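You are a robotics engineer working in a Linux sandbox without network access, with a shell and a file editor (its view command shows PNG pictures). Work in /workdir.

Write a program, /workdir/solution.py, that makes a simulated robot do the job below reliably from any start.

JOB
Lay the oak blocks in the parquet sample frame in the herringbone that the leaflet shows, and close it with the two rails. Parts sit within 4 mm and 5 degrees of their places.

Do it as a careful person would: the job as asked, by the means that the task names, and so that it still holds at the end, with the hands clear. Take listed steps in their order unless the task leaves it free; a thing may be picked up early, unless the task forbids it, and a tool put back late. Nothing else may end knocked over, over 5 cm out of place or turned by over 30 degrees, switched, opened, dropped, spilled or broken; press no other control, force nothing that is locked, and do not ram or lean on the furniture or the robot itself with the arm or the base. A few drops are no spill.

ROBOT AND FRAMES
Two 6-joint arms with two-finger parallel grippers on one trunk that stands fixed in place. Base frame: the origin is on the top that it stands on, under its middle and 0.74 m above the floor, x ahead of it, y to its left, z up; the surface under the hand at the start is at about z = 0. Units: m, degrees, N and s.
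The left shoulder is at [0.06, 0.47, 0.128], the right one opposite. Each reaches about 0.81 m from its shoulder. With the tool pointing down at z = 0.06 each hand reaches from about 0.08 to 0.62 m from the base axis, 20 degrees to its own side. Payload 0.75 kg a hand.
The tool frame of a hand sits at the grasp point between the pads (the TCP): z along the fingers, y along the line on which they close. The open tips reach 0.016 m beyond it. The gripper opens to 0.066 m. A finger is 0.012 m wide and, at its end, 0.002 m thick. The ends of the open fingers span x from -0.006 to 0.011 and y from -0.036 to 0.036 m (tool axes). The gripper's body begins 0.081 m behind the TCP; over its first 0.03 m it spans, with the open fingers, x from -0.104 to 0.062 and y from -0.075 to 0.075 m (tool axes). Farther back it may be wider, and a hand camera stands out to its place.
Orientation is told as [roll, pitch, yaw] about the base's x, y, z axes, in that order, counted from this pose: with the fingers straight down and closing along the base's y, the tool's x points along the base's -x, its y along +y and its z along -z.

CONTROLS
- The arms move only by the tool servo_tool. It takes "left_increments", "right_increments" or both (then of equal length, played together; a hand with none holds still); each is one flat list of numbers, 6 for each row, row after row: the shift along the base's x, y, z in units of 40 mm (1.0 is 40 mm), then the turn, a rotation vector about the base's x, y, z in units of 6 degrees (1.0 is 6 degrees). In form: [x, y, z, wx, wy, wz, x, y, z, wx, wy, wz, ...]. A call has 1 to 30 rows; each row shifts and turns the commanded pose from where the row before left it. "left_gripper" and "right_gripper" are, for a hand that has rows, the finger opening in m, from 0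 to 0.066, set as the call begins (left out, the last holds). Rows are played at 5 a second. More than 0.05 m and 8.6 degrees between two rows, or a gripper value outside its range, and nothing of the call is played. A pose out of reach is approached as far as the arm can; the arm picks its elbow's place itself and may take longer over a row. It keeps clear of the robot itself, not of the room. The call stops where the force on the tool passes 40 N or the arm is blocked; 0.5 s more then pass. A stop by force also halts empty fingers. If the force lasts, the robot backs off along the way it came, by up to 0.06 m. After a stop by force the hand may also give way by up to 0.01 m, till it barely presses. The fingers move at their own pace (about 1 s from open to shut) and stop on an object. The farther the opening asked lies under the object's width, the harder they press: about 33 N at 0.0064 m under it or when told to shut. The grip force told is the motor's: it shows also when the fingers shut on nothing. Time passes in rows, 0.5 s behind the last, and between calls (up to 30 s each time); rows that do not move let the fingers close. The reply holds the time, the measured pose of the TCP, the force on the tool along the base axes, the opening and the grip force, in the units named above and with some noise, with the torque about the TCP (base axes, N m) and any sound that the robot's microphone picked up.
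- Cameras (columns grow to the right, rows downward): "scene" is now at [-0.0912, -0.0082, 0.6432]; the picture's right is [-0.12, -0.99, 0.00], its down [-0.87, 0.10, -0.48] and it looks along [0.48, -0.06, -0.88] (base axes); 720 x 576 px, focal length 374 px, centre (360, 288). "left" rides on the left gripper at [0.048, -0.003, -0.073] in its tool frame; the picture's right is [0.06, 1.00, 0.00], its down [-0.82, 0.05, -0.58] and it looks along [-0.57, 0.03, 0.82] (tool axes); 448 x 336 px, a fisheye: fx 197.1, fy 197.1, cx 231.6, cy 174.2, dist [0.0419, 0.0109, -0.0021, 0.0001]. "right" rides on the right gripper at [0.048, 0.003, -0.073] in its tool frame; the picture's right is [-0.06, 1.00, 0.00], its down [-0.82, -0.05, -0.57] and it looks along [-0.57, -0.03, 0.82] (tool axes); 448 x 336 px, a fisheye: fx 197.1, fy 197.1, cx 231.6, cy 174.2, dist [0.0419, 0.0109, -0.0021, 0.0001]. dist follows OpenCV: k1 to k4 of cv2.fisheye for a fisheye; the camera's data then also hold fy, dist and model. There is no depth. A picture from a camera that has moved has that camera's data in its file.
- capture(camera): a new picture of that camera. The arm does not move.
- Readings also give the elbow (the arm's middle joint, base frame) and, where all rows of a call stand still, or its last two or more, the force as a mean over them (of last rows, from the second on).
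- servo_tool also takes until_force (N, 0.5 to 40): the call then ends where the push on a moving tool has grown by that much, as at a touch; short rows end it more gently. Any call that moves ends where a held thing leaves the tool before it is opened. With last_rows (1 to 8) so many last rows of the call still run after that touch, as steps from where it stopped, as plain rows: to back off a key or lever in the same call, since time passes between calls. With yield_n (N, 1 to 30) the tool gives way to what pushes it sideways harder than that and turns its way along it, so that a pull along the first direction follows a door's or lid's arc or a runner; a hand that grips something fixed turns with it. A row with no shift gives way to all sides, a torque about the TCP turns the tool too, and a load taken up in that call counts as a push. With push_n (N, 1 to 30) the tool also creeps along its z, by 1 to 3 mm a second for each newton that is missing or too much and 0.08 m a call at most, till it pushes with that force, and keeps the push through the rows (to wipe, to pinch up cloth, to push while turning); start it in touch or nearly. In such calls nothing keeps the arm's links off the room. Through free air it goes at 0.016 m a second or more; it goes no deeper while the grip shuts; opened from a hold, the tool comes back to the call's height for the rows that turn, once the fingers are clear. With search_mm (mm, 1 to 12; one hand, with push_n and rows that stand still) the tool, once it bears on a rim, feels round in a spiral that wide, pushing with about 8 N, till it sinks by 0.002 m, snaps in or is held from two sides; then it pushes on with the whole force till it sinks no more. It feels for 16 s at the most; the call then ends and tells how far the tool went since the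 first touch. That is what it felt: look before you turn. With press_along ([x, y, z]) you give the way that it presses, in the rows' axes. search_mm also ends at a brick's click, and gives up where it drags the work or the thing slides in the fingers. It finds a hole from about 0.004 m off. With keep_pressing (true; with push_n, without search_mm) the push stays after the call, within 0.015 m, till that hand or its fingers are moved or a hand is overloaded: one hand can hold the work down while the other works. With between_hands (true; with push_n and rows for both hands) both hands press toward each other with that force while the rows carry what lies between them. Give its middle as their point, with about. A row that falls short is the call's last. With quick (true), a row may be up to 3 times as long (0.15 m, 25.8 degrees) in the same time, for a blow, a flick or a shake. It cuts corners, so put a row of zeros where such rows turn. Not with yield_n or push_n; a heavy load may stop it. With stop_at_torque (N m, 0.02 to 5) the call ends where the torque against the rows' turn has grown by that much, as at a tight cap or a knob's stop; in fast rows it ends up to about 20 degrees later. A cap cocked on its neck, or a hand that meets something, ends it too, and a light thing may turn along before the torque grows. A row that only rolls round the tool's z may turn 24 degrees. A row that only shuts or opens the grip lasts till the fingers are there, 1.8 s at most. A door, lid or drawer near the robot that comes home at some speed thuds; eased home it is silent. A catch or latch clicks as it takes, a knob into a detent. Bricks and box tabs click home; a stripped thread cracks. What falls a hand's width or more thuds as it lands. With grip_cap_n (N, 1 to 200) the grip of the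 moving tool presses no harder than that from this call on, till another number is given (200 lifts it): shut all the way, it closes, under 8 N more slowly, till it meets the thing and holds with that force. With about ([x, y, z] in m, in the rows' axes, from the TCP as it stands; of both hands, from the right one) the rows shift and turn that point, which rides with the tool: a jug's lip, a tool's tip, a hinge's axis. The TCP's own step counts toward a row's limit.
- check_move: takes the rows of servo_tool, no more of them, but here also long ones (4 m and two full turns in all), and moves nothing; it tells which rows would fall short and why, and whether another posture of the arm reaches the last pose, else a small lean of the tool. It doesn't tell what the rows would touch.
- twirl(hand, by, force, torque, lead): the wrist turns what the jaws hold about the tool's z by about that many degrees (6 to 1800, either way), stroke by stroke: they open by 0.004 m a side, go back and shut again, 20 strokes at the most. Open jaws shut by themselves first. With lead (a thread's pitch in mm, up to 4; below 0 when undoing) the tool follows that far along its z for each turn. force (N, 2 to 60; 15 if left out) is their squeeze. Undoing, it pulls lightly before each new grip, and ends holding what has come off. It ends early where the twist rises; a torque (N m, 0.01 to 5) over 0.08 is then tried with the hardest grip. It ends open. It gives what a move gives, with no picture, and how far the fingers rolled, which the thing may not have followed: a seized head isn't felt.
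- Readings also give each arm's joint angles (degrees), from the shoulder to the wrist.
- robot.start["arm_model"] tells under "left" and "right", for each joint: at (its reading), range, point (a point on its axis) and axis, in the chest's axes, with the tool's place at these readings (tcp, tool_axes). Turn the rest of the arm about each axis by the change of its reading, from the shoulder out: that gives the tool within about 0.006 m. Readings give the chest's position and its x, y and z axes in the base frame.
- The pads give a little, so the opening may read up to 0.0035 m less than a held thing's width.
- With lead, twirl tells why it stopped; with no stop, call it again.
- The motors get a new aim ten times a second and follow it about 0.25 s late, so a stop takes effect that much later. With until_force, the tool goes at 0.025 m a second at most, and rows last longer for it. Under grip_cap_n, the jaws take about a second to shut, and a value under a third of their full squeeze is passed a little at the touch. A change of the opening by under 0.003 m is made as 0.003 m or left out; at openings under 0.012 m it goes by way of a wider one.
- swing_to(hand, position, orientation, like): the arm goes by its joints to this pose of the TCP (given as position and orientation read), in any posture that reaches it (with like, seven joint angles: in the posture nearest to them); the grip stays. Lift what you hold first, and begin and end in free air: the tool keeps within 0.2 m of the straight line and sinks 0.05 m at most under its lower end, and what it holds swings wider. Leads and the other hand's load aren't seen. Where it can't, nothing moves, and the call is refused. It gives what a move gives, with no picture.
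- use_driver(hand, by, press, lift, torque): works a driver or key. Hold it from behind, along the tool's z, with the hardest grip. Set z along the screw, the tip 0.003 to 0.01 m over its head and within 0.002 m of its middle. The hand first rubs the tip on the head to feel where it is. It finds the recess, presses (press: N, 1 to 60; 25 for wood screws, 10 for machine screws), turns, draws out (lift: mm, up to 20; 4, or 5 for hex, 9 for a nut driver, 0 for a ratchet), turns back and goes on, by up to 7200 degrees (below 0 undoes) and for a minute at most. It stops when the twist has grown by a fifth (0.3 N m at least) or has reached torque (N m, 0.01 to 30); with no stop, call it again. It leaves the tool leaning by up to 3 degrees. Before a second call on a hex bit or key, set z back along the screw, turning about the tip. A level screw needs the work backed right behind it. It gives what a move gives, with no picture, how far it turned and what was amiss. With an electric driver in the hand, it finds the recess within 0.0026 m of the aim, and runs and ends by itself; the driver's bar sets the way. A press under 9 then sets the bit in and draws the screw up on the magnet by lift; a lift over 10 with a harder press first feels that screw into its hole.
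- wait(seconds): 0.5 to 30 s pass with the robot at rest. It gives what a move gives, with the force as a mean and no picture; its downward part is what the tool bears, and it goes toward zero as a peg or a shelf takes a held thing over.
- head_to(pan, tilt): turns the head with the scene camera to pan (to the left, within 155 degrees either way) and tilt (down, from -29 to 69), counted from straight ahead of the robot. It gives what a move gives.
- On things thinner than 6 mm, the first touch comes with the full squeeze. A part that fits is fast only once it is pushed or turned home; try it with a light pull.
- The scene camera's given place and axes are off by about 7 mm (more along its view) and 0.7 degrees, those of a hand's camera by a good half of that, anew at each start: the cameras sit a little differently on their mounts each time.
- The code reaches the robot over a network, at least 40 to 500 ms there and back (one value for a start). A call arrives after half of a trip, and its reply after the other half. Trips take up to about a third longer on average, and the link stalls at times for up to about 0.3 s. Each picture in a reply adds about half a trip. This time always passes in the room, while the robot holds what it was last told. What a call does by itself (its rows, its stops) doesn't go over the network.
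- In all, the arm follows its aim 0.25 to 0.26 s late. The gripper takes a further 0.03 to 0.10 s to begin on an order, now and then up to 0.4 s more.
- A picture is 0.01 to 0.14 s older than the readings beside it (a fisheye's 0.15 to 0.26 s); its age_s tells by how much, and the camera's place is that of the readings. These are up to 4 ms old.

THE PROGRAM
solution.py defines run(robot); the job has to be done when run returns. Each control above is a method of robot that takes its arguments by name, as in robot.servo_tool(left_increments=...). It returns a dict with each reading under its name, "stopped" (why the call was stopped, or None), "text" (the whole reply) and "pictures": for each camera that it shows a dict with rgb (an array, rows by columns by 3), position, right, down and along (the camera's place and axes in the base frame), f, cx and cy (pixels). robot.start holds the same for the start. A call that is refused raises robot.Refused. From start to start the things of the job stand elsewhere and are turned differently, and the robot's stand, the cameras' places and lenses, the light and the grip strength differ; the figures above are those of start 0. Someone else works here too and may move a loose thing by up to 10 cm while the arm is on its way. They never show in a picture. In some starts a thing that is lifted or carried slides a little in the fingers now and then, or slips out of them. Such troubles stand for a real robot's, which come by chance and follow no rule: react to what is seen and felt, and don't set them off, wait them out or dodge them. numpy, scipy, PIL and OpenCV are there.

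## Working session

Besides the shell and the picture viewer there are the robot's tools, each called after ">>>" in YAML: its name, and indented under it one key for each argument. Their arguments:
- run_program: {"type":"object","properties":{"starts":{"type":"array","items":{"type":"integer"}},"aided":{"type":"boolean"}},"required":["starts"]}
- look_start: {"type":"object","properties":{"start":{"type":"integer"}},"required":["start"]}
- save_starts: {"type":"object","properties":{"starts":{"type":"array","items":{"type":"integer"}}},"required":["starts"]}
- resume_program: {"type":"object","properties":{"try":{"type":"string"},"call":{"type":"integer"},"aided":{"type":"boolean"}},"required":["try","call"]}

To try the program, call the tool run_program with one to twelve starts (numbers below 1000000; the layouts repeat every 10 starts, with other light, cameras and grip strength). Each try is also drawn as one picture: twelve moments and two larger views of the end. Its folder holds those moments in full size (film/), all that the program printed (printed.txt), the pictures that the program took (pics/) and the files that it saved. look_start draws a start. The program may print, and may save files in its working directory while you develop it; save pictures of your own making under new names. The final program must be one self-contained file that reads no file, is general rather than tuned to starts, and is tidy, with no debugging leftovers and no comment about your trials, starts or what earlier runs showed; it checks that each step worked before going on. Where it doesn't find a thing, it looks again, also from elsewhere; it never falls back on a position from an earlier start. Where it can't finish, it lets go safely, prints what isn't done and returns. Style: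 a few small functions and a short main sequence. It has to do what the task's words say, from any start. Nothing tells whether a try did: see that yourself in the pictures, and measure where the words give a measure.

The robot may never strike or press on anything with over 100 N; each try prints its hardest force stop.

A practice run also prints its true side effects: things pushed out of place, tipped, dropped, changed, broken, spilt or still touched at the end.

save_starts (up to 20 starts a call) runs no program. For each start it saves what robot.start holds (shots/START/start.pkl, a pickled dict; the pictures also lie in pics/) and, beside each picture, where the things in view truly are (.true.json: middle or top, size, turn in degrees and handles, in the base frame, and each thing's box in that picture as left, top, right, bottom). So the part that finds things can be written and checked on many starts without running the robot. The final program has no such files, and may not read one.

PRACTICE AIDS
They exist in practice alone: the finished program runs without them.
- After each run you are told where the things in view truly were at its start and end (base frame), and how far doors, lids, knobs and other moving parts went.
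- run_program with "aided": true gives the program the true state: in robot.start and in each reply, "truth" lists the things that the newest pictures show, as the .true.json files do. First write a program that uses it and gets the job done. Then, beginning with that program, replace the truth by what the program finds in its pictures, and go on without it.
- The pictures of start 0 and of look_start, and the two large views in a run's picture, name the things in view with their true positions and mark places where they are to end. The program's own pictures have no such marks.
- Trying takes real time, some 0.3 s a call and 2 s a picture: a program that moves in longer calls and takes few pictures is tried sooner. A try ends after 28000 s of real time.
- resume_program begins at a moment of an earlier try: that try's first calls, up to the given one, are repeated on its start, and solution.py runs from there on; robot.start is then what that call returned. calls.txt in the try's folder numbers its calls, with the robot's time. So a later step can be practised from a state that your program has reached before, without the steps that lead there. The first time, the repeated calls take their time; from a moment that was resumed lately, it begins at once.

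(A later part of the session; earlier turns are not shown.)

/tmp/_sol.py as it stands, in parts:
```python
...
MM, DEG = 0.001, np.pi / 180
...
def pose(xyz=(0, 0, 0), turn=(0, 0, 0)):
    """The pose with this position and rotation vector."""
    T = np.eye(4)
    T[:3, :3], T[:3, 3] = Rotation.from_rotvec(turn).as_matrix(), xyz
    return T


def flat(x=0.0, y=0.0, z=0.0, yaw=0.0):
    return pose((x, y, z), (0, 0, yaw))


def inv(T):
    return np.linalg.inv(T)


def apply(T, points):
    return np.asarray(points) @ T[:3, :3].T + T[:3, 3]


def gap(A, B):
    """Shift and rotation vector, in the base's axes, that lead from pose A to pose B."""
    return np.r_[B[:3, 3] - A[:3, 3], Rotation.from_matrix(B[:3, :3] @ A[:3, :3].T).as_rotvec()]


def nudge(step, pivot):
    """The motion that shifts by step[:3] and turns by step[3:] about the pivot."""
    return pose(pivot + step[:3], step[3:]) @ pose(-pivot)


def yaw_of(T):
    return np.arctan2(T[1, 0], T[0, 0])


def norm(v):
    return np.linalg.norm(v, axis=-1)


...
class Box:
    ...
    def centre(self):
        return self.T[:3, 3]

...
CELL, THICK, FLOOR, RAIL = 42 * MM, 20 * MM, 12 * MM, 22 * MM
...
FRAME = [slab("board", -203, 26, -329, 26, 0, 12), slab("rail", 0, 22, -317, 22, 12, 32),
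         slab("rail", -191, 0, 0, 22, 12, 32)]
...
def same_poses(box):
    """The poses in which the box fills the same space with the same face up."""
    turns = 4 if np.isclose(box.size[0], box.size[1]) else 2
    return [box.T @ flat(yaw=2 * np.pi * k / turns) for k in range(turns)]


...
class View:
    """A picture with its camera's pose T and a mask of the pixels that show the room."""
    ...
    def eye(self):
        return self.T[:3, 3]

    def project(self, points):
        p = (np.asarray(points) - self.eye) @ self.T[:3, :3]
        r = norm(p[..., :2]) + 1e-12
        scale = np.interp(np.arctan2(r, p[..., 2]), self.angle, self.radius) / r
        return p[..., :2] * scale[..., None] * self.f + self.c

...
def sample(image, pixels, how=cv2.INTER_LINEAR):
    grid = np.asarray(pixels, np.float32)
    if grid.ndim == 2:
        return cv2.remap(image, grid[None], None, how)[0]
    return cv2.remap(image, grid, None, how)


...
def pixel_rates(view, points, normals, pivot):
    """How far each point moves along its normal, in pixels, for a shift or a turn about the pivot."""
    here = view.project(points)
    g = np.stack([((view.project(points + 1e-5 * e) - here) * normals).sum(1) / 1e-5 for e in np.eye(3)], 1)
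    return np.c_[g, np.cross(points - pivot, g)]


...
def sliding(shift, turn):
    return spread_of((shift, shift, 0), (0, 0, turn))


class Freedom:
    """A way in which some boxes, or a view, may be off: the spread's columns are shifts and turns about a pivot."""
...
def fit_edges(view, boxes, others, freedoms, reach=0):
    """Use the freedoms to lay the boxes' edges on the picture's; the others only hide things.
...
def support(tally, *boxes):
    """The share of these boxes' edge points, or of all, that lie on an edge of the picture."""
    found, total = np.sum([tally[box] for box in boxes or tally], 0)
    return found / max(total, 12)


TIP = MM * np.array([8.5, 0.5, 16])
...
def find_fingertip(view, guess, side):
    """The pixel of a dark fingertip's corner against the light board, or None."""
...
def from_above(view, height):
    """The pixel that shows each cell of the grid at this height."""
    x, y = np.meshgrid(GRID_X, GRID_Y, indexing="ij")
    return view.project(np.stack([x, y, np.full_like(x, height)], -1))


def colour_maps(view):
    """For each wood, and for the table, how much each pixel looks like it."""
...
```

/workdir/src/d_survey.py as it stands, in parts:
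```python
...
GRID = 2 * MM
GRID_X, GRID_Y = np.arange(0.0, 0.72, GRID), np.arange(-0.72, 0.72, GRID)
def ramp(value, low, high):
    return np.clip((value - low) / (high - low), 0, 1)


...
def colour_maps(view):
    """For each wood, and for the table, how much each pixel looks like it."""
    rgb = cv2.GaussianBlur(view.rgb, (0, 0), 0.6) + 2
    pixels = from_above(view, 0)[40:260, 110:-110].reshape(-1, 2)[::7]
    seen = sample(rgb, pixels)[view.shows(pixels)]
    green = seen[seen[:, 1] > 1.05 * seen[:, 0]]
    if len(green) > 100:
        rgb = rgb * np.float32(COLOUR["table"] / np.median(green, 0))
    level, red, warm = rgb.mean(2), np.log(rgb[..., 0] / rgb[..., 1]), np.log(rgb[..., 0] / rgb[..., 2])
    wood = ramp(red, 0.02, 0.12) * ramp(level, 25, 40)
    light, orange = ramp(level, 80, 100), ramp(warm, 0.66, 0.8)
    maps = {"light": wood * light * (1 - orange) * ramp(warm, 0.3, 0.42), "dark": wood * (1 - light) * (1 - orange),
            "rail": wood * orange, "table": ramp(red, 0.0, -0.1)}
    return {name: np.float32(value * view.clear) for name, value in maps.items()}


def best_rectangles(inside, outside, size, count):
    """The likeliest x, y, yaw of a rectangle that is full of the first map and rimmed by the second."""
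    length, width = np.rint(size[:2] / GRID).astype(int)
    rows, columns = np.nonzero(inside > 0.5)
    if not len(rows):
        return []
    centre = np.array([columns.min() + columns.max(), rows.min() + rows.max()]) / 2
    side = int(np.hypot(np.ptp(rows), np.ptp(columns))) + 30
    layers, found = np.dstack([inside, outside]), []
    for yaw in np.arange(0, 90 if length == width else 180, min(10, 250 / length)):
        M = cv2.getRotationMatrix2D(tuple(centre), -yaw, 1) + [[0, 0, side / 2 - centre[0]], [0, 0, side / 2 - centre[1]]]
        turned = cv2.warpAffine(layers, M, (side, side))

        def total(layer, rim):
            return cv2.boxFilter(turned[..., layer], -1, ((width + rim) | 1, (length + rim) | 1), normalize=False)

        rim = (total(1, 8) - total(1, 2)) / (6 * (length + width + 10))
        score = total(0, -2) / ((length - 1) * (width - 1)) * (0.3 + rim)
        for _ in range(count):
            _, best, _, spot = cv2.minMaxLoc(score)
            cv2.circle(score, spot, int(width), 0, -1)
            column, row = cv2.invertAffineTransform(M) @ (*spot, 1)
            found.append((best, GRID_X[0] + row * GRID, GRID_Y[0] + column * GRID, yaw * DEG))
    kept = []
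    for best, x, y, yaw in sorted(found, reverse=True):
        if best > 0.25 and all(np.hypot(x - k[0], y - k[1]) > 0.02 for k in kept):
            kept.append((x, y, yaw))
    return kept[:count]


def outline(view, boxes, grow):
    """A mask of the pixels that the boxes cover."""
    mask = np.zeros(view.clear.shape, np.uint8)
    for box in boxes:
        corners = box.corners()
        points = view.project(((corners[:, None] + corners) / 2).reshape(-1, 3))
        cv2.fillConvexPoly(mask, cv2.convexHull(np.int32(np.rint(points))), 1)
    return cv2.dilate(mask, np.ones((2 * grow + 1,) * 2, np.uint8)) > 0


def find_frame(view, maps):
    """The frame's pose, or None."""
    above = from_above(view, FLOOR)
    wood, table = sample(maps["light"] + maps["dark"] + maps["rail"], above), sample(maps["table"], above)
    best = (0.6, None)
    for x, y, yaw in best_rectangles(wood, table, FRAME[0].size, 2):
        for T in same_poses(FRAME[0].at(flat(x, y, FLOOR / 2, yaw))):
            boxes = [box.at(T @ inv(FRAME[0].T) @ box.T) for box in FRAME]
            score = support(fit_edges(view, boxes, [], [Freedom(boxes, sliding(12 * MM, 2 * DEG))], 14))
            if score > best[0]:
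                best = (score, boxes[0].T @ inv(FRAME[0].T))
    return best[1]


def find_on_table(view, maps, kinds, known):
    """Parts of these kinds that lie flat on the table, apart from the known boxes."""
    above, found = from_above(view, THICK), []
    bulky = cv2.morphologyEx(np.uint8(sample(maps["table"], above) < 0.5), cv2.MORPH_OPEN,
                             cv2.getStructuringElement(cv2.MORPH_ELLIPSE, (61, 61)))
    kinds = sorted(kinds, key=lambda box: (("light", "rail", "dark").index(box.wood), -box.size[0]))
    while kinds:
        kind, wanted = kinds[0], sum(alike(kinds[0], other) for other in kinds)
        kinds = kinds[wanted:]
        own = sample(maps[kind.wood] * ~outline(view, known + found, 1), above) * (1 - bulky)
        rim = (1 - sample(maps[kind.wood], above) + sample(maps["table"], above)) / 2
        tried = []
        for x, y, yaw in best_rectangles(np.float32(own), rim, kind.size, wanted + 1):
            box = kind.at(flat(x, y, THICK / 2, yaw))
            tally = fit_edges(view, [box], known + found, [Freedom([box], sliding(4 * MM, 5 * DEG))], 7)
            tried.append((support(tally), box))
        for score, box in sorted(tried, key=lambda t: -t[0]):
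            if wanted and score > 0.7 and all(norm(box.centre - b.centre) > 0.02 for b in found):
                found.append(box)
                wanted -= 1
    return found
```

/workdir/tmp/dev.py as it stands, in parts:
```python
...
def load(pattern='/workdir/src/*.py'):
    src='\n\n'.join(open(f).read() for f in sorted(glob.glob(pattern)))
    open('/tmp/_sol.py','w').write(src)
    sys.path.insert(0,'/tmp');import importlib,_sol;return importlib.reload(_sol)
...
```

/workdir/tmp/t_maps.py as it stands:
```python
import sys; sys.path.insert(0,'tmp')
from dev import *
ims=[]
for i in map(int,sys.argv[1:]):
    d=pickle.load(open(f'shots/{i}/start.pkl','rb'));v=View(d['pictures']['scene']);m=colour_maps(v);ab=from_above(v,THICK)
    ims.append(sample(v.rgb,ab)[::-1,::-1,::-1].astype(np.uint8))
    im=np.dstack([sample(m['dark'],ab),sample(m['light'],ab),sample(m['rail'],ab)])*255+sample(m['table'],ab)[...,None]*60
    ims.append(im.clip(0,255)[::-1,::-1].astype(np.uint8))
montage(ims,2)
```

View /workdir/tmp/a.png

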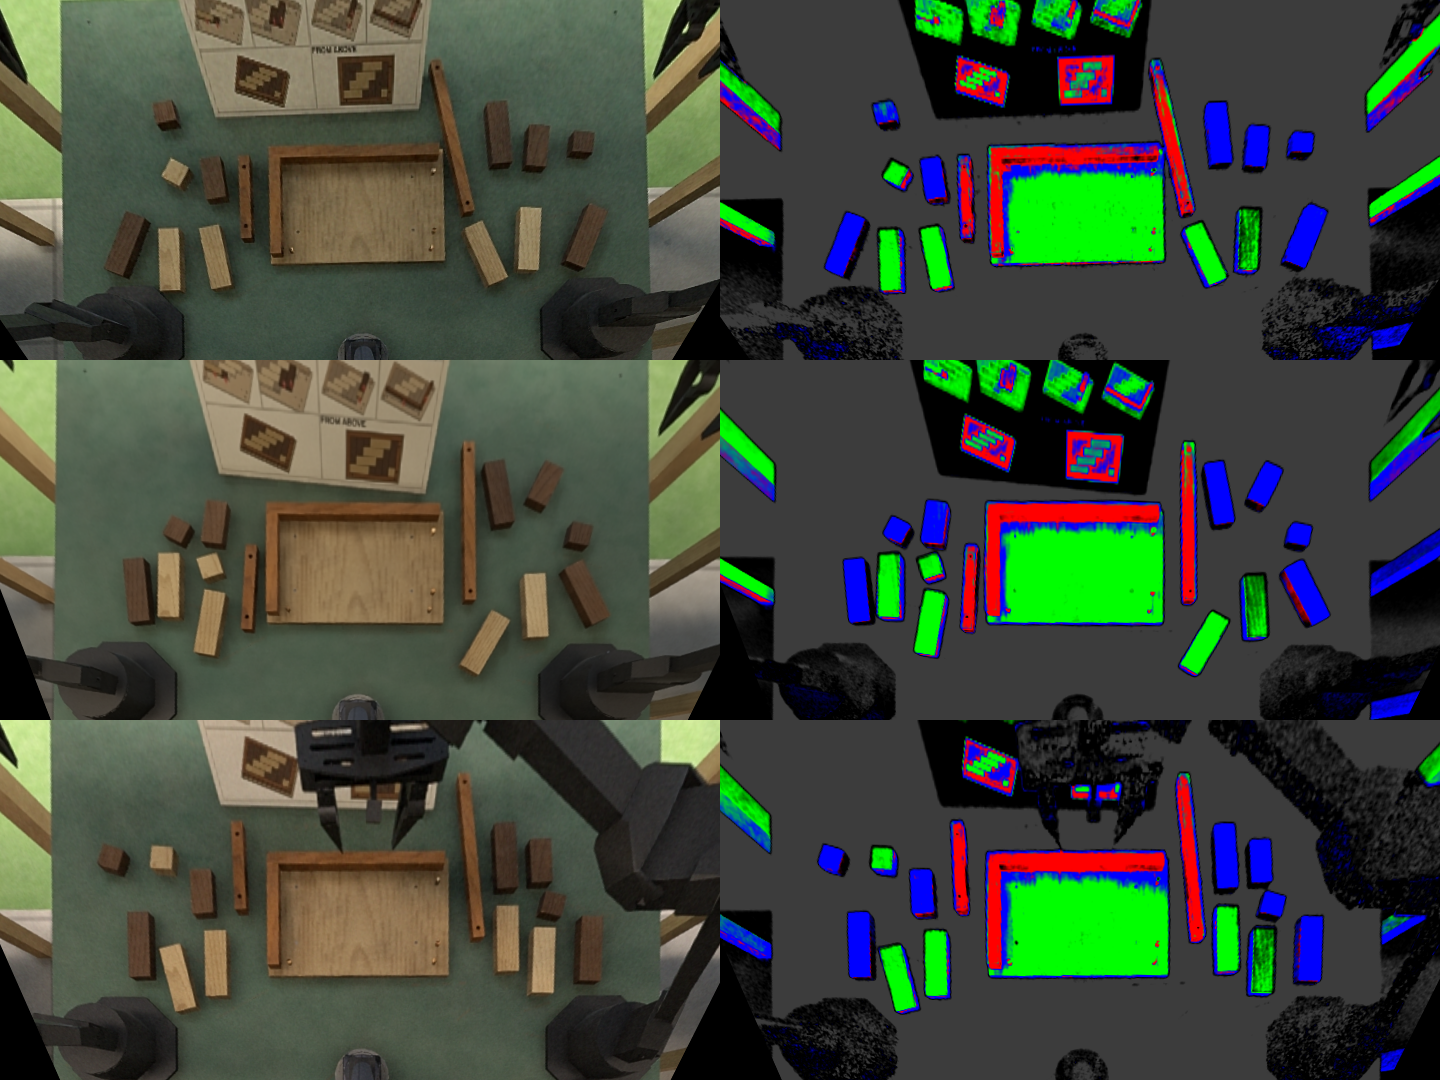

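```bash
cd /workdir; python3 - <<'E'
s=open('/workdir/src/d_survey.py').read()
a=s.index('def best_rectangles');b=s.index('def outline')
s=s[:a]+'''def best_rectangles(inside, outside, size, count):
    """The likeliest x, y, yaw of a rectangle that is full of the first map and rimmed by the second."""
    half = size[:2] / GRID / 2
    core = cv2.blur(inside, (int(half[1] * 1.4),) * 2) > 0.6
    seeds = np.argwhere(core[::2, ::2]) * 2.0
    if not len(seeds):
        return []
    seeds = seeds[::len(seeds) // 6000 + 1]
    long, across = np.linspace(-1, 1, 9), np.linspace(-1, 1, 4)
    body = np.array([(a, b) for a in long for b in across]) * (half - 1.5)
    rim = np.array([(a, b) for a in long * 0.9 for b in (-1, 1)] + [(a, b) for a in (-1, 1) for b in long * 0.6])
    rim = rim * half + np.trunc(rim) * 3
    yaws, scores = np.arange(0, np.pi, min(0.17, 2.5 / half[0])), []
    for yaw in yaws:
        turn = flat(yaw=yaw)[:2, :2].T
        filled, rimmed = (sample(layer, (seeds[:, None] + points @ turn)[..., ::-1]).mean(1)
                          for layer, points in ((inside, body), (outside, rim)))
        scores.append(filled * (0.3 + rimmed))
    score, yaw, kept = np.max(scores, 0), yaws[np.argmax(scores, 0)], []
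    while len(kept) < count and score.max() > 0.25:
        k = score.argmax()
        kept.append((*(seeds[k] * GRID + (GRID_X[0], GRID_Y[0])), yaw[k]))
        score[norm(seeds - seeds[k]) < 12] = 0
    return kept


'''+s[b:]
s=s.replace("wood = ramp(red, 0.02, 0.12) * ramp(level, 25, 40)","wood = ramp(red, -0.02, 0.06) * ramp(level, 28, 42)").replace(" * ramp(warm, 0.3, 0.42)","")
s=s.replace('ramp(red, 0.0, -0.1)}','ramp(red, -0.02, -0.1) * ramp(level, 15, 35)}')
s=s.replace("FRAME[0].size, 2):","FRAME[0].size, 3):")
open('/workdir/src/d_survey.py','w').write(s)
E
python3 tmp/t_survey.py $(seq 0 19)
```

```text
0 14 err max 3.5 med 2.1 shift 6.9 rot -0.48 frame (404.5+57.6j) 0.1 minsup 0.98 t 0.8 1.7 []
1 14 err max 2.1 med 1.2 shift 8.8 rot 0.05 frame (404.6+157.2j) 0.0 minsup 0.89 t 0.9 1.9 []
2 14 err max 2.6 med 1.7 shift 2.9 rot -1.02 frame (404.3+157.8j) 0.0 minsup 0.96 t 0.6 1.3 []
3 14 err max 3.2 med 2.3 shift 5.6 rot 0.00 frame (404.2+57.5j) 0.0 minsup 0.98 t 0.5 1.2 []
4 13 err max 2.4 med 1.4 shift 4.9 rot -0.26 frame (404.4+157.5j) 0.1 minsup 0.93 t 0.6 1.3 ['square dark block']
5 14 err max 3.2 med 1.4 shift 6.1 rot 0.20 frame (404.2+157.2j) 0.1 minsup 0.93 t 0.6 1.5 []
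6 14 err max 2.0 med 1.5 shift 2.9 rot 0.23 frame (404.5+157.1j) 0.1 minsup 0.91 t 0.8 1.7 []
7 14 err max 3.4 med 2.3 shift 3.0 rot 0.25 frame (404.3+157.2j) 0.0 minsup 0.95 t 0.6 1.5 []
8 11 err max 113.2 med 14.6 shift 10.2 rot 3.39 frame (413.4+170.2j) 2.9 minsup 0.80 t 0.8 1.6 ['square dark block', 'long dark block', 'long dark block']
9 no frame
10 13 err max 4.6 med 2.8 shift 11.5 rot 0.16 frame (404.5+56.6j) 0.1 minsup 0.91 t 0.6 1.4 ['square dark block']
11 13 err max 3.0 med 1.9 shift 3.5 rot 0.71 frame (404.5+157.3j) -0.0 minsup 0.86 t 0.8 1.6 ['square dark block']
12 14 err max 2.0 med 1.1 shift 9.7 rot 0.41 frame (404.2+158j) 0.0 minsup 0.98 t 0.6 1.3 []
13 14 err max 2.9 med 1.5 shift 10.3 rot -0.08 frame (404.5+56.4j) 0.0 minsup 0.96 t 0.5 1.1 []
14 14 err max 3.7 med 2.2 shift 1.7 rot -0.40 frame (404.6+157.8j) -0.0 minsup 0.97 t 0.5 1.1 []
15 no frame
16 14 err max 1.8 med 1.4 shift 1.9 rot 0.00 frame (404.5+157.7j) 0.0 minsup 0.87 t 0.6 1.2 []
17 13 err max 3.2 med 1.6 shift 7.5 rot -0.17 frame (404.3+158.4j) -0.0 minsup 0.97 t 0.5 1.2 ['square dark block']
18 no frame
19 14 err max 3.5 med 2.1 shift 11.4 rot 0.22 frame (404.4+157j) 0.0 minsup 0.96 t 0.5 1.4 []
```

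```bash
cd /workdir; cat > tmp/t_dbg.py <<'E'
import sys; sys.path.insert(0,'tmp')
from dev import *
for i in (9,15,18):
    d=pickle.load(open(f'shots/{i}/start.pkl','rb'));view=View(d['pictures']['scene']);maps=colour_maps(view)
    above = from_above(view, FLOOR)
    wood, table = sample(maps["light"] + maps["dark"] + maps["rail"], above), sample(maps["table"], above)
    print(i,np.array(best_rectangles(wood, table, FRAME[0].size, 3)))
E
python3 tmp/t_dbg.py; python3 tmp/t_maps.py 4 11 15
```

```text
9 [[ 0.35  0.01  1.58]
 [ 0.32 -0.    1.58]
 [ 0.31  0.07  0.03]]
15 [[ 0.28 -0.12  3.13]
 [ 0.3  -0.12  3.13]
 [ 0.34 -0.18  3.13]]
18 [[ 0.3   0.    1.55]
 [ 0.28 -0.1   3.1 ]
 [ 0.28 -0.06  3.13]]
```

View /workdir/tmp/a.png

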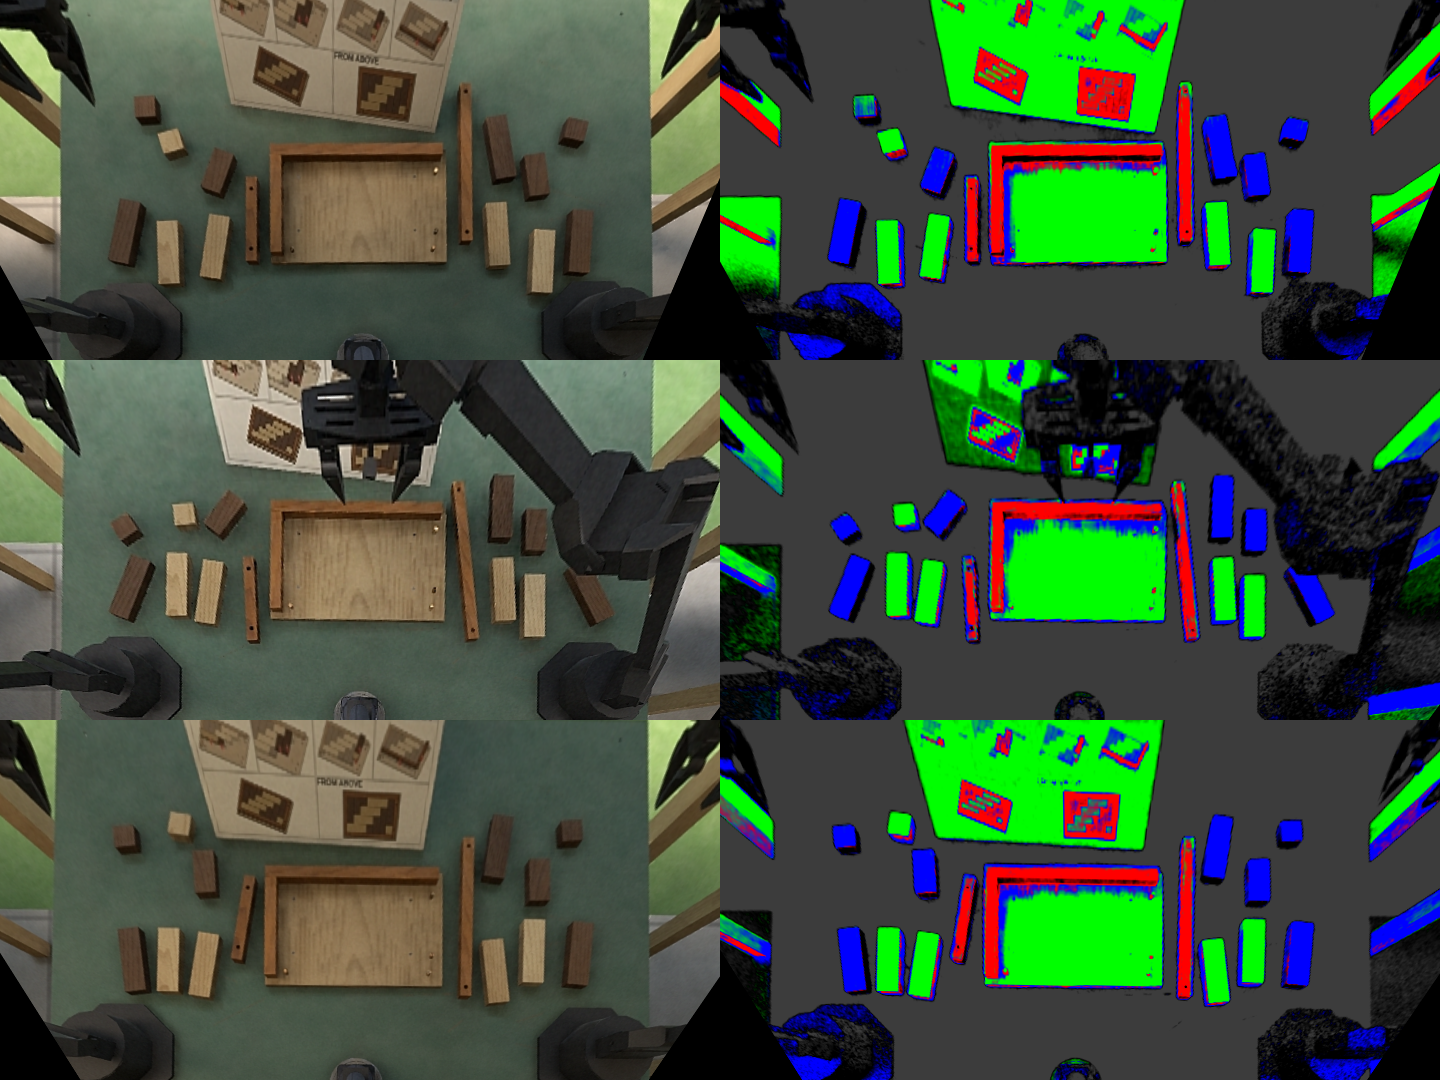

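```bash
cd /workdir; python3 - <<'E'
s=open('/workdir/src/d_survey.py').read()
s=s.replace('''    light, orange = ramp(level, 80, 100), ramp(warm, 0.66, 0.8)
    maps = {"light": wood * light * (1 - orange), "dark": wood * (1 - light) * (1 - orange),
''','''    orange = ramp(warm, 0.66, 0.8)
    maps = {"light": wood * (1 - orange) * ramp(level, 84, 104), "dark": wood * (1 - orange) * ramp(level, 116, 94),
''')
a=s.index('def find_frame');b=s.index('def find_on_table')
s=s[:a]+'''def find_frame(view, maps):
    """The frame's pose, found by its long wall, or None."""
    wall, best = FRAME[1], (0.6, None)
    orange = sample(maps["rail"], from_above(view, FLOOR + THICK))
    for x, y, yaw in best_rectangles(orange, 1 - orange, wall.size, 6):
        for T in same_poses(wall.at(flat(x, y, wall.centre[2], yaw))):
            boxes = [box.at(T @ inv(wall.T) @ box.T) for box in FRAME]
            score = support(fit_edges(view, boxes, [], [Freedom(boxes, sliding(12 * MM, 2 * DEG))], 16))
            if score > best[0]:
                best = (score, boxes[1].T @ inv(wall.T))
        if best[0] > 0.85:
            break
    return best[1]


'''+s[b:]
open('/workdir/src/d_survey.py','w').write(s)
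E
python3 tmp/t_survey.py $(seq 0 19) | cut -c1-150
cat > src/e_arm.py <<'E'
# ---------------------------------------------------------------- the arms

DOWN = pose(turn=(0, np.pi, 0))
JOINTS = [0, 1, 3, 4, 5, 6]
PLAY = DEG * np.array([0.2, 0.7, 0.5, 0.4, 0.22, 0.2])
OPEN = 66 * MM


def upright(x, y, z, yaw=0.0):
    """The tool's pose with the fingers straight down."""
    return flat(x, y, z, yaw) @ DOWN


def raised(T, height):
    return flat(z=height) @ T


class Chain:
    """An arm's kinematics, from the model that the robot gives."""

    def __init__(self, start, name):
        model = start["arm_model"][name]
        chest = pose(start["chest position"], Rotation.from_matrix(np.transpose(start["chest axes"])).as_rotvec())
        self.zero = DEG * np.array(model["at"])[JOINTS]
        self.limits = DEG * np.array(model["range"])[JOINTS].T + DEG * np.array([[4], [-4]])
        self.limits[0, 2] = 24 * DEG
        self.points = apply(chest, model["point"])[JOINTS]
        self.axes = np.array(model["axis"])[JOINTS] @ chest[:3, :3].T
        self.axes /= norm(self.axes)[:, None]
        self.tool = chest @ pose(model["tcp"], Rotation.from_matrix(np.transpose(model["tool_axes"])).as_rotvec())

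    def forward(self, q):
        """The tool's pose at these joint angles, and its shift and turn for each joint."""
        turns = Rotation.from_rotvec(self.axes * (q - self.zero)[:, None]).as_matrix()
        R, t, axes, points = np.eye(3), np.zeros(3), [], []
        for axis, point, turn in zip(self.axes, self.points, turns):
            axes.append(R @ axis)
            points.append(R @ point + t)
            R, t = R @ turn, t + R @ (point - turn @ point)
        T = np.eye(4)
        T[:3, :3], T[:3, 3] = R @ self.tool[:3, :3], R @ self.tool[:3, 3] + t
        return T, np.vstack([np.cross(axes, T[:3, 3] - np.array(points)).T, np.transpose(axes)])

    def solve(self, goal, q):
        """The joint angles near q that reach the goal, or None."""
        for _ in range(40):
            T, J = self.forward(q)
            error = gap(T, goal)
            if np.abs(error).max() < 2e-5:
                return q if np.all((self.limits[0] < q) & (q < self.limits[1])) else None
            step = np.linalg.solve(J.T @ J + 1e-6 * np.eye(6), J.T @ error)
            q = q + step / max(1, np.abs(step).max() / 0.4)
        return None


class Trouble(Exception):
    """A step did not work out."""


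class Arm:
    """One arm. It learns how far its readings and its camera are off, and makes up for its joints' friction.

    The unknowns in self.errors are the camera's mount (6), the shoulder's place (6) and three terms for each joint.
    """

    def __init__(self, robot, name):
        self.robot, self.name, self.side = robot, name, 1 if name == "left" else -1
        self.chain = Chain(robot.start, name)
        self.errors = np.zeros(30)
        self.doubt = np.diag(np.r_[[3 * MM] * 3, [0.4 * DEG] * 3, 8 * MM, 8 * MM, 4 * MM, 0.5 * DEG, 0.5 * DEG, DEG,
                                   [2 * DEG] * 6, [0.5 * DEG] * 12] ** 2)
        self.take(robot.start)
        self.command, self.sag = self.reading, np.zeros(6)

    def take(self, reply):
        """Keep a reply's readings."""
        turn = Rotation.from_euler("xyz", reply[f"{self.name}_orientation"], degrees=True).as_rotvec()
        self.reading = pose(reply[f"{self.name}_position"], turn) @ DOWN
        self.opening = reply[f"{self.name}_grip_width"]
        q = DEG * np.array(reply[f"{self.name}_joint angles"])[JOINTS]
        T, J = self.chain.forward(q)
        self.q = q + np.linalg.solve(J.T @ J + 1e-6 * np.eye(6), J.T @ gap(T, self.reading))

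    def error_rates(self, q):
        """The pose read at q, and how each unknown shifts and turns the true tool away from it."""
        T, J = self.chain.forward(q)
        shoulder = np.eye(6)
        shoulder[:3, 3:] = np.cross(np.eye(3), T[:3, 3] - self.chain.points[1]).T
        return T, np.hstack([np.zeros((6, 6)), shoulder, J, J * np.sin(q), J * np.cos(q)])

    def true_at(self, q):
        T, rates = self.error_rates(q)
        return nudge(rates @ self.errors, T[:3, 3]) @ T

    @property
    def tool(self):
        return self.true_at(self.q)

    def joints_for(self, goal, q=None):
        """The joint readings at which the tool is truly at the goal, or None."""
        if q is None:
            reach = goal[:2, 3] - self.chain.points[1, :2]
            swing = np.arctan2(reach[1], reach[0])
            q = np.r_[-self.side * swing, 0.2, 1.6, 0, 1.3, self.side * (yaw_of(goal @ DOWN) - swing)]
        for _ in range(2):
            T, rates = self.error_rates(q)
            q = self.chain.solve(nudge(-rates @ self.errors, goal[:3, 3]) @ goal, q)
            if q is None:
                return None
        return q

    def reaches(self, *goals):
        return all(self.joints_for(goal) is not None for goal in goals)

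    def path(self, goals, speed):
        """Joint angles, row by row, along straight lines through the goals, easing in and out."""
        poses = [self.tool] + list(goals)
        legs = [gap(a, b) for a, b in zip(poses, poses[1:])]
        ends = np.cumsum([0] + [max(norm(leg[:3]), 0.3 * norm(leg[3:]), 1e-6) for leg in legs])
        q, done, stride, rows = self.q, 0.0, 4 * MM, []
        while done < ends[-1]:
            k = np.searchsorted(ends, done + 1e-9) - 1
            stride = min(speed / 5, 2 * stride, max(0.55 * (ends[-1] - done), 1.5 * MM))
            done = min(done + stride, ends[k + 1])
            share = (done - ends[k]) / (ends[k + 1] - ends[k])
            q = self.joints_for(nudge(legs[k] * share, poses[k][:3, 3]) @ poses[k], q)
            if q is None:
                raise Trouble(f"the {self.name} arm does not reach far enough")
            rows.append(q)
        return rows

    def send(self, commands, opening=None, **options):
        """Play these commanded poses."""
        if opening is not None:
            options[f"{self.name}_gripper"] = float(np.clip(opening, 0, OPEN))
        rows = []
        for command in commands:
            step = gap(self.command, command) / np.repeat([40 * MM, 6 * DEG], 3)
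            parts = int(max(norm(step[:3]), norm(step[3:])) / 1.2) + 1
            rows += [step / parts] * parts
            self.command = command
        for k in range(0, len(rows), 30):
            reply = self.robot.servo_tool(**{f"{self.name}_increments": np.ravel(rows[k:k + 30]).tolist()}, **options)
            self.take(reply)
            if reply["stopped"] or "out of reach" in reply["text"]:
                self.command = self.reading
                raise Trouble(f"the {self.name} arm was stopped: {reply['stopped'] or 'out of reach'}")

    def move(self, *goals, speed=0.15, opening=None, touching=False):
        """Move the tool through the goals, leading each joint by the lag that its friction causes."""
        start, at, way, commands = self.q, self.q, np.zeros(6), []
        order = self.q + np.linalg.solve(self.chain.forward(self.q)[1], gap(self.reading, self.command))
        for q in self.path(goals, speed):
            moving = np.abs(q - at) > 0.03 * DEG
            way, at = np.where(moving, np.sign(q - at), way), np.where(moving, q, at)
            order = np.where(moving, q - self.sag + way * PLAY, order)
            commands.append(self.chain.forward(order)[0])
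        self.send(commands, opening)
        lag = self.q - order
        self.trace = (start, at, way, order, self.q, self.sag.copy())
        if not touching:
            self.sag = np.where(way != 0, lag + way * PLAY, np.clip(self.sag, lag - PLAY, lag + PLAY))

    def miss(self, goal, lever=0.06):
        error = gap(self.tool, goal)
        return norm(error[:3]) + lever * norm(error[3:])

    def settle(self, goal, within=1.2 * MM, lever=0.06, tries=4):
        """Correct the tool's pose till it is at the goal; tells whether it got there."""
        for _ in range(tries):
            if self.miss(goal, lever) < within:
                break
            self.move(goal, speed=0.04)
        return self.miss(goal, lever) < within

    def grip(self, opening):
        self.send([self.command] * 3, opening)

    def picture(self):
        """A new view of the hand's camera, placed as well as is known, and the rates of its pose's unknowns."""
        self.send([self.command])
        view = View(self.robot.capture(camera=self.name)["pictures"][self.name])
        rates, tool = self.error_rates(self.q)[1], self.tool
        mount = inv(self.reading) @ view.T
        view.T = tool @ nudge(self.errors[:6], mount[:3, 3]) @ mount
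        rates[:3] += np.cross(rates[3:].T, view.eye - tool[:3, 3]).T
        rates[:3, :3] = rates[3:, 3:6] = tool[:3, :3]
        return view, rates

    def learn(self, rates, measured, noise):
        """Kalman update of the unknowns."""
        gain = self.doubt @ rates.T @ np.linalg.inv(rates @ self.doubt @ rates.T + noise)
        self.errors = self.errors + gain @ measured
        self.doubt = self.doubt - gain @ rates @ self.doubt

    def measure_mount(self):
        """Learn where the camera sits from where the open fingertips show."""
        view, rates = self.picture()
        for side in (1, -1):
            tip = apply(self.tool, (TIP + (0, self.opening / 2, 0)) * (1, side, 1))
            corner = find_fingertip(view, view.project(tip), side)
            if corner is None:
                return False
            moves = -pixel_rates(view, np.array([tip, tip]), np.eye(2), view.eye)
            yield np.c_[moves[:, :3] @ rates[:3, :6] + moves[:, 3:] @ self.tool[:3, :3] @ np.eye(6)[3:], np.zeros((2, 24))], corner - view.project(tip)
E
cat > tmp/devrun.py <<'E'
"""dev wrapper: logs all calls"""
import pickle,time,numpy as np
class Tap:
    def __init__(s,robot): s._r=robot;s.start=robot.start;s.Refused=robot.Refused;s.log=[('start',{},robot.start)];s.n=0;s.truth=robot.start.get('truth');s.t=0
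    def __getattr__(s,k):
        f=getattr(s._r,k)
        def g(**kw):
            s.n+=1;r=f(**kw);s.log.append((k,kw,r));s.t=r.get('time',s.t)
            if r.get('truth'): s.truth=r['truth']
            if r.get('stopped') or 'sound' in r['text'] or 'heard' in r['text']: print('   #',s.n,[l for l in r['text'].split('\n') if not l.startswith(('left_','right_','chest','head','truth','left j','right j'))])
            return r
        return g
    def save(s): pickle.dump(s.log,open('log.pkl','wb'))
E
cat > tmp/e2.py <<'E'
import sys; sys.path.insert(0,'/workdir/tmp')
from devrun import *
def run(robot):
    np.set_printoptions(linewidth=200,suppress=True,precision=1)
    robot=Tap(robot);rng=np.random.default_rng(1);TR=[];U=np.r_[[MM]*3,[DEG/10]*3]
    arms=[Arm(robot,'left'),Arm(robot,'right')]
    for a in arms:
        a.move(upright(*a.tool[:2,3],0.28),upright(0.25,0.55*a.side,0.28))
    for a in arms:
        def mv(tag,g,**k):
            a.move(g,**k);TR.append((a.name,tag,a.trace,gap(g,a.tool)/U));return gap(g,a.tool)/U
        for k in range(14):
            x,y=(rng.uniform(.24,.37),rng.uniform(.02,.14)) if k%2==0 else (rng.uniform(.2,.42),rng.uniform(.25,.45))
            yaw=rng.choice([0,np.pi/2]) if k%2==0 else rng.uniform(-.4,.4)
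            g=upright(x,y*a.side,0.11,yaw);o=[mv('far',g)]
            g=upright(x+rng.normal()*.002,y*a.side+rng.normal()*.002,0.085,yaw+rng.normal()*DEG);o.append(mv('down',g,speed=0.08))
            for i in range(3):o.append(mv('fix%d'%i,g,speed=0.04))
            o.append(mv('down2',raised(g,-0.02),speed=0.04));o.append(mv('fixb',raised(g,-0.02),speed=0.04))
            print(a.name,*o)
        a.move(upright(0.25,0.55*a.side,0.28))
    pickle.dump(TR,open('trace.pkl','wb'));robot.save()
E
cat src/*.py tmp/e2.py > solution.py; python3 -c "
import sys;sys.path.insert(0,'tmp')
from dev import *
class R: start=pickle.load(open('shots/0/start.pkl','rb'))
for n in('left','right'):
    a=Arm(R,n);print(gap(a.tool,a.reading)*1000,a.joints_for(upright(.3,.1*a.side,.05,1.57))/DEG,a.joints_for(upright(.3,.1*a.side,.05,-1))/DEG,len(a.path([upright(.3,.3*a.side,.1)],.15)))
"
```

```text
0 14 err max 3.5 med 2.1 shift 6.9 rot -0.48 frame (404.5+57.6j) 0.1 minsup 0.98 t 0.4 1.3 []
1 14 err max 2.2 med 1.2 shift 8.8 rot 0.05 frame (404.6+157.2j) 0.0 minsup 0.89 t 1.0 2.1 []
2 14 err max 2.6 med 1.7 shift 2.9 rot -1.02 frame (404.3+157.8j) 0.0 minsup 0.96 t 0.6 1.5 []
3 14 err max 3.2 med 2.3 shift 5.6 rot 0.00 frame (404.2+57.5j) 0.0 minsup 0.98 t 0.3 1.0 []
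4 14 err max 2.3 med 1.6 shift 4.5 rot -0.25 frame (404.3+157.3j) 0.1 minsup 0.93 t 0.4 1.1 []
5 14 err max 3.2 med 1.4 shift 6.1 rot 0.20 frame (404.2+157.2j) 0.1 minsup 0.93 t 0.3 1.1 []
6 14 err max 2.0 med 1.5 shift 2.9 rot 0.23 frame (404.5+157.1j) 0.1 minsup 0.92 t 0.3 0.9 []
7 14 err max 3.4 med 2.3 shift 3.0 rot 0.25 frame (404.3+157.2j) 0.0 minsup 0.95 t 0.2 0.8 []
8 11 err max 113.2 med 14.6 shift 10.2 rot 3.39 frame (413.4+170.2j) 2.9 minsup 0.80 t 0.2 1.0 ['square dark block', 'long dark block', 'long dark blo
9 no frame
10 13 err max 4.6 med 2.8 shift 11.5 rot 0.16 frame (404.5+56.6j) 0.1 minsup 0.91 t 0.2 0.8 ['square dark block']
11 13 err max 3.0 med 1.9 shift 3.5 rot 0.71 frame (404.5+157.3j) -0.0 minsup 0.86 t 0.3 0.9 ['square dark block']
12 14 err max 2.0 med 1.1 shift 9.7 rot 0.41 frame (404.2+158j) 0.0 minsup 0.98 t 0.6 1.2 []
13 14 err max 3.0 med 1.5 shift 10.3 rot -0.08 frame (404.5+56.4j) 0.0 minsup 0.96 t 0.5 1.1 []
14 14 err max 3.7 med 2.2 shift 1.8 rot -0.40 frame (404.6+157.8j) -0.0 minsup 0.97 t 0.4 1.2 []
15 14 err max 2.3 med 1.6 shift 7.2 rot 0.46 frame (404.4+157.2j) -0.0 minsup 0.92 t 0.4 1.3 []
16 14 err max 1.8 med 1.4 shift 1.9 rot 0.00 frame (404.5+157.7j) 0.0 minsup 0.87 t 0.5 1.4 []
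17 14 err max 3.2 med 1.6 shift 7.3 rot -0.15 frame (404.2+158.2j) -0.0 minsup 0.97 t 0.7 1.6 []
18 no frame
19 14 err max 3.5 med 2.1 shift 11.4 rot 0.22 frame (404.4+157j) 0.0 minsup 0.96 t 0.4 1.3 []
[-0. -0.  0. -0.  0.  0.] [ 57.    22.89  93.09   0.04  63.98 146.87] [57.   22.93 93.03  0.01 64.08 -0.36] 13
[ 0.  0. -0. -0. -0.  0.] [ 57.    22.87  93.12  -0.02  64.04 -32.97] [ 56.99  22.86  93.15   0.05  63.97 114.24] 14
```

```bash
cd /workdir; ls; ls src tmp runs; wc -l src/*.py
```

```text
pics
runs
shots
solution.py
src
start0
tmp
runs:
002_start1
003_start1
004_start1
004_start4

src:
a_geom.py
b_plan.py
c_vision.py
d_survey.py
e_arm.py

tmp:
004_start1.pkl
004_start1b.pkl
004_start4.pkl
004_start4b.pkl
__pycache__
a.png
an1.py
an2.py
an3.py
an4.py
an5.py
an6.py
b.png
col.py
dev.py
devrun.py
e2.py
exp_base.py
fing.py
grid.py
kin.py
leaf.png
m0.png
m4.png
m8.png
mont.py
t_dbg.py
t_maps.py
t_survey.py
tips.py
tri.py
   89 src/a_geom.py
   50 src/b_plan.py
  234 src/c_vision.py
  104 src/d_survey.py
  205 src/e_arm.py
  682 total
```

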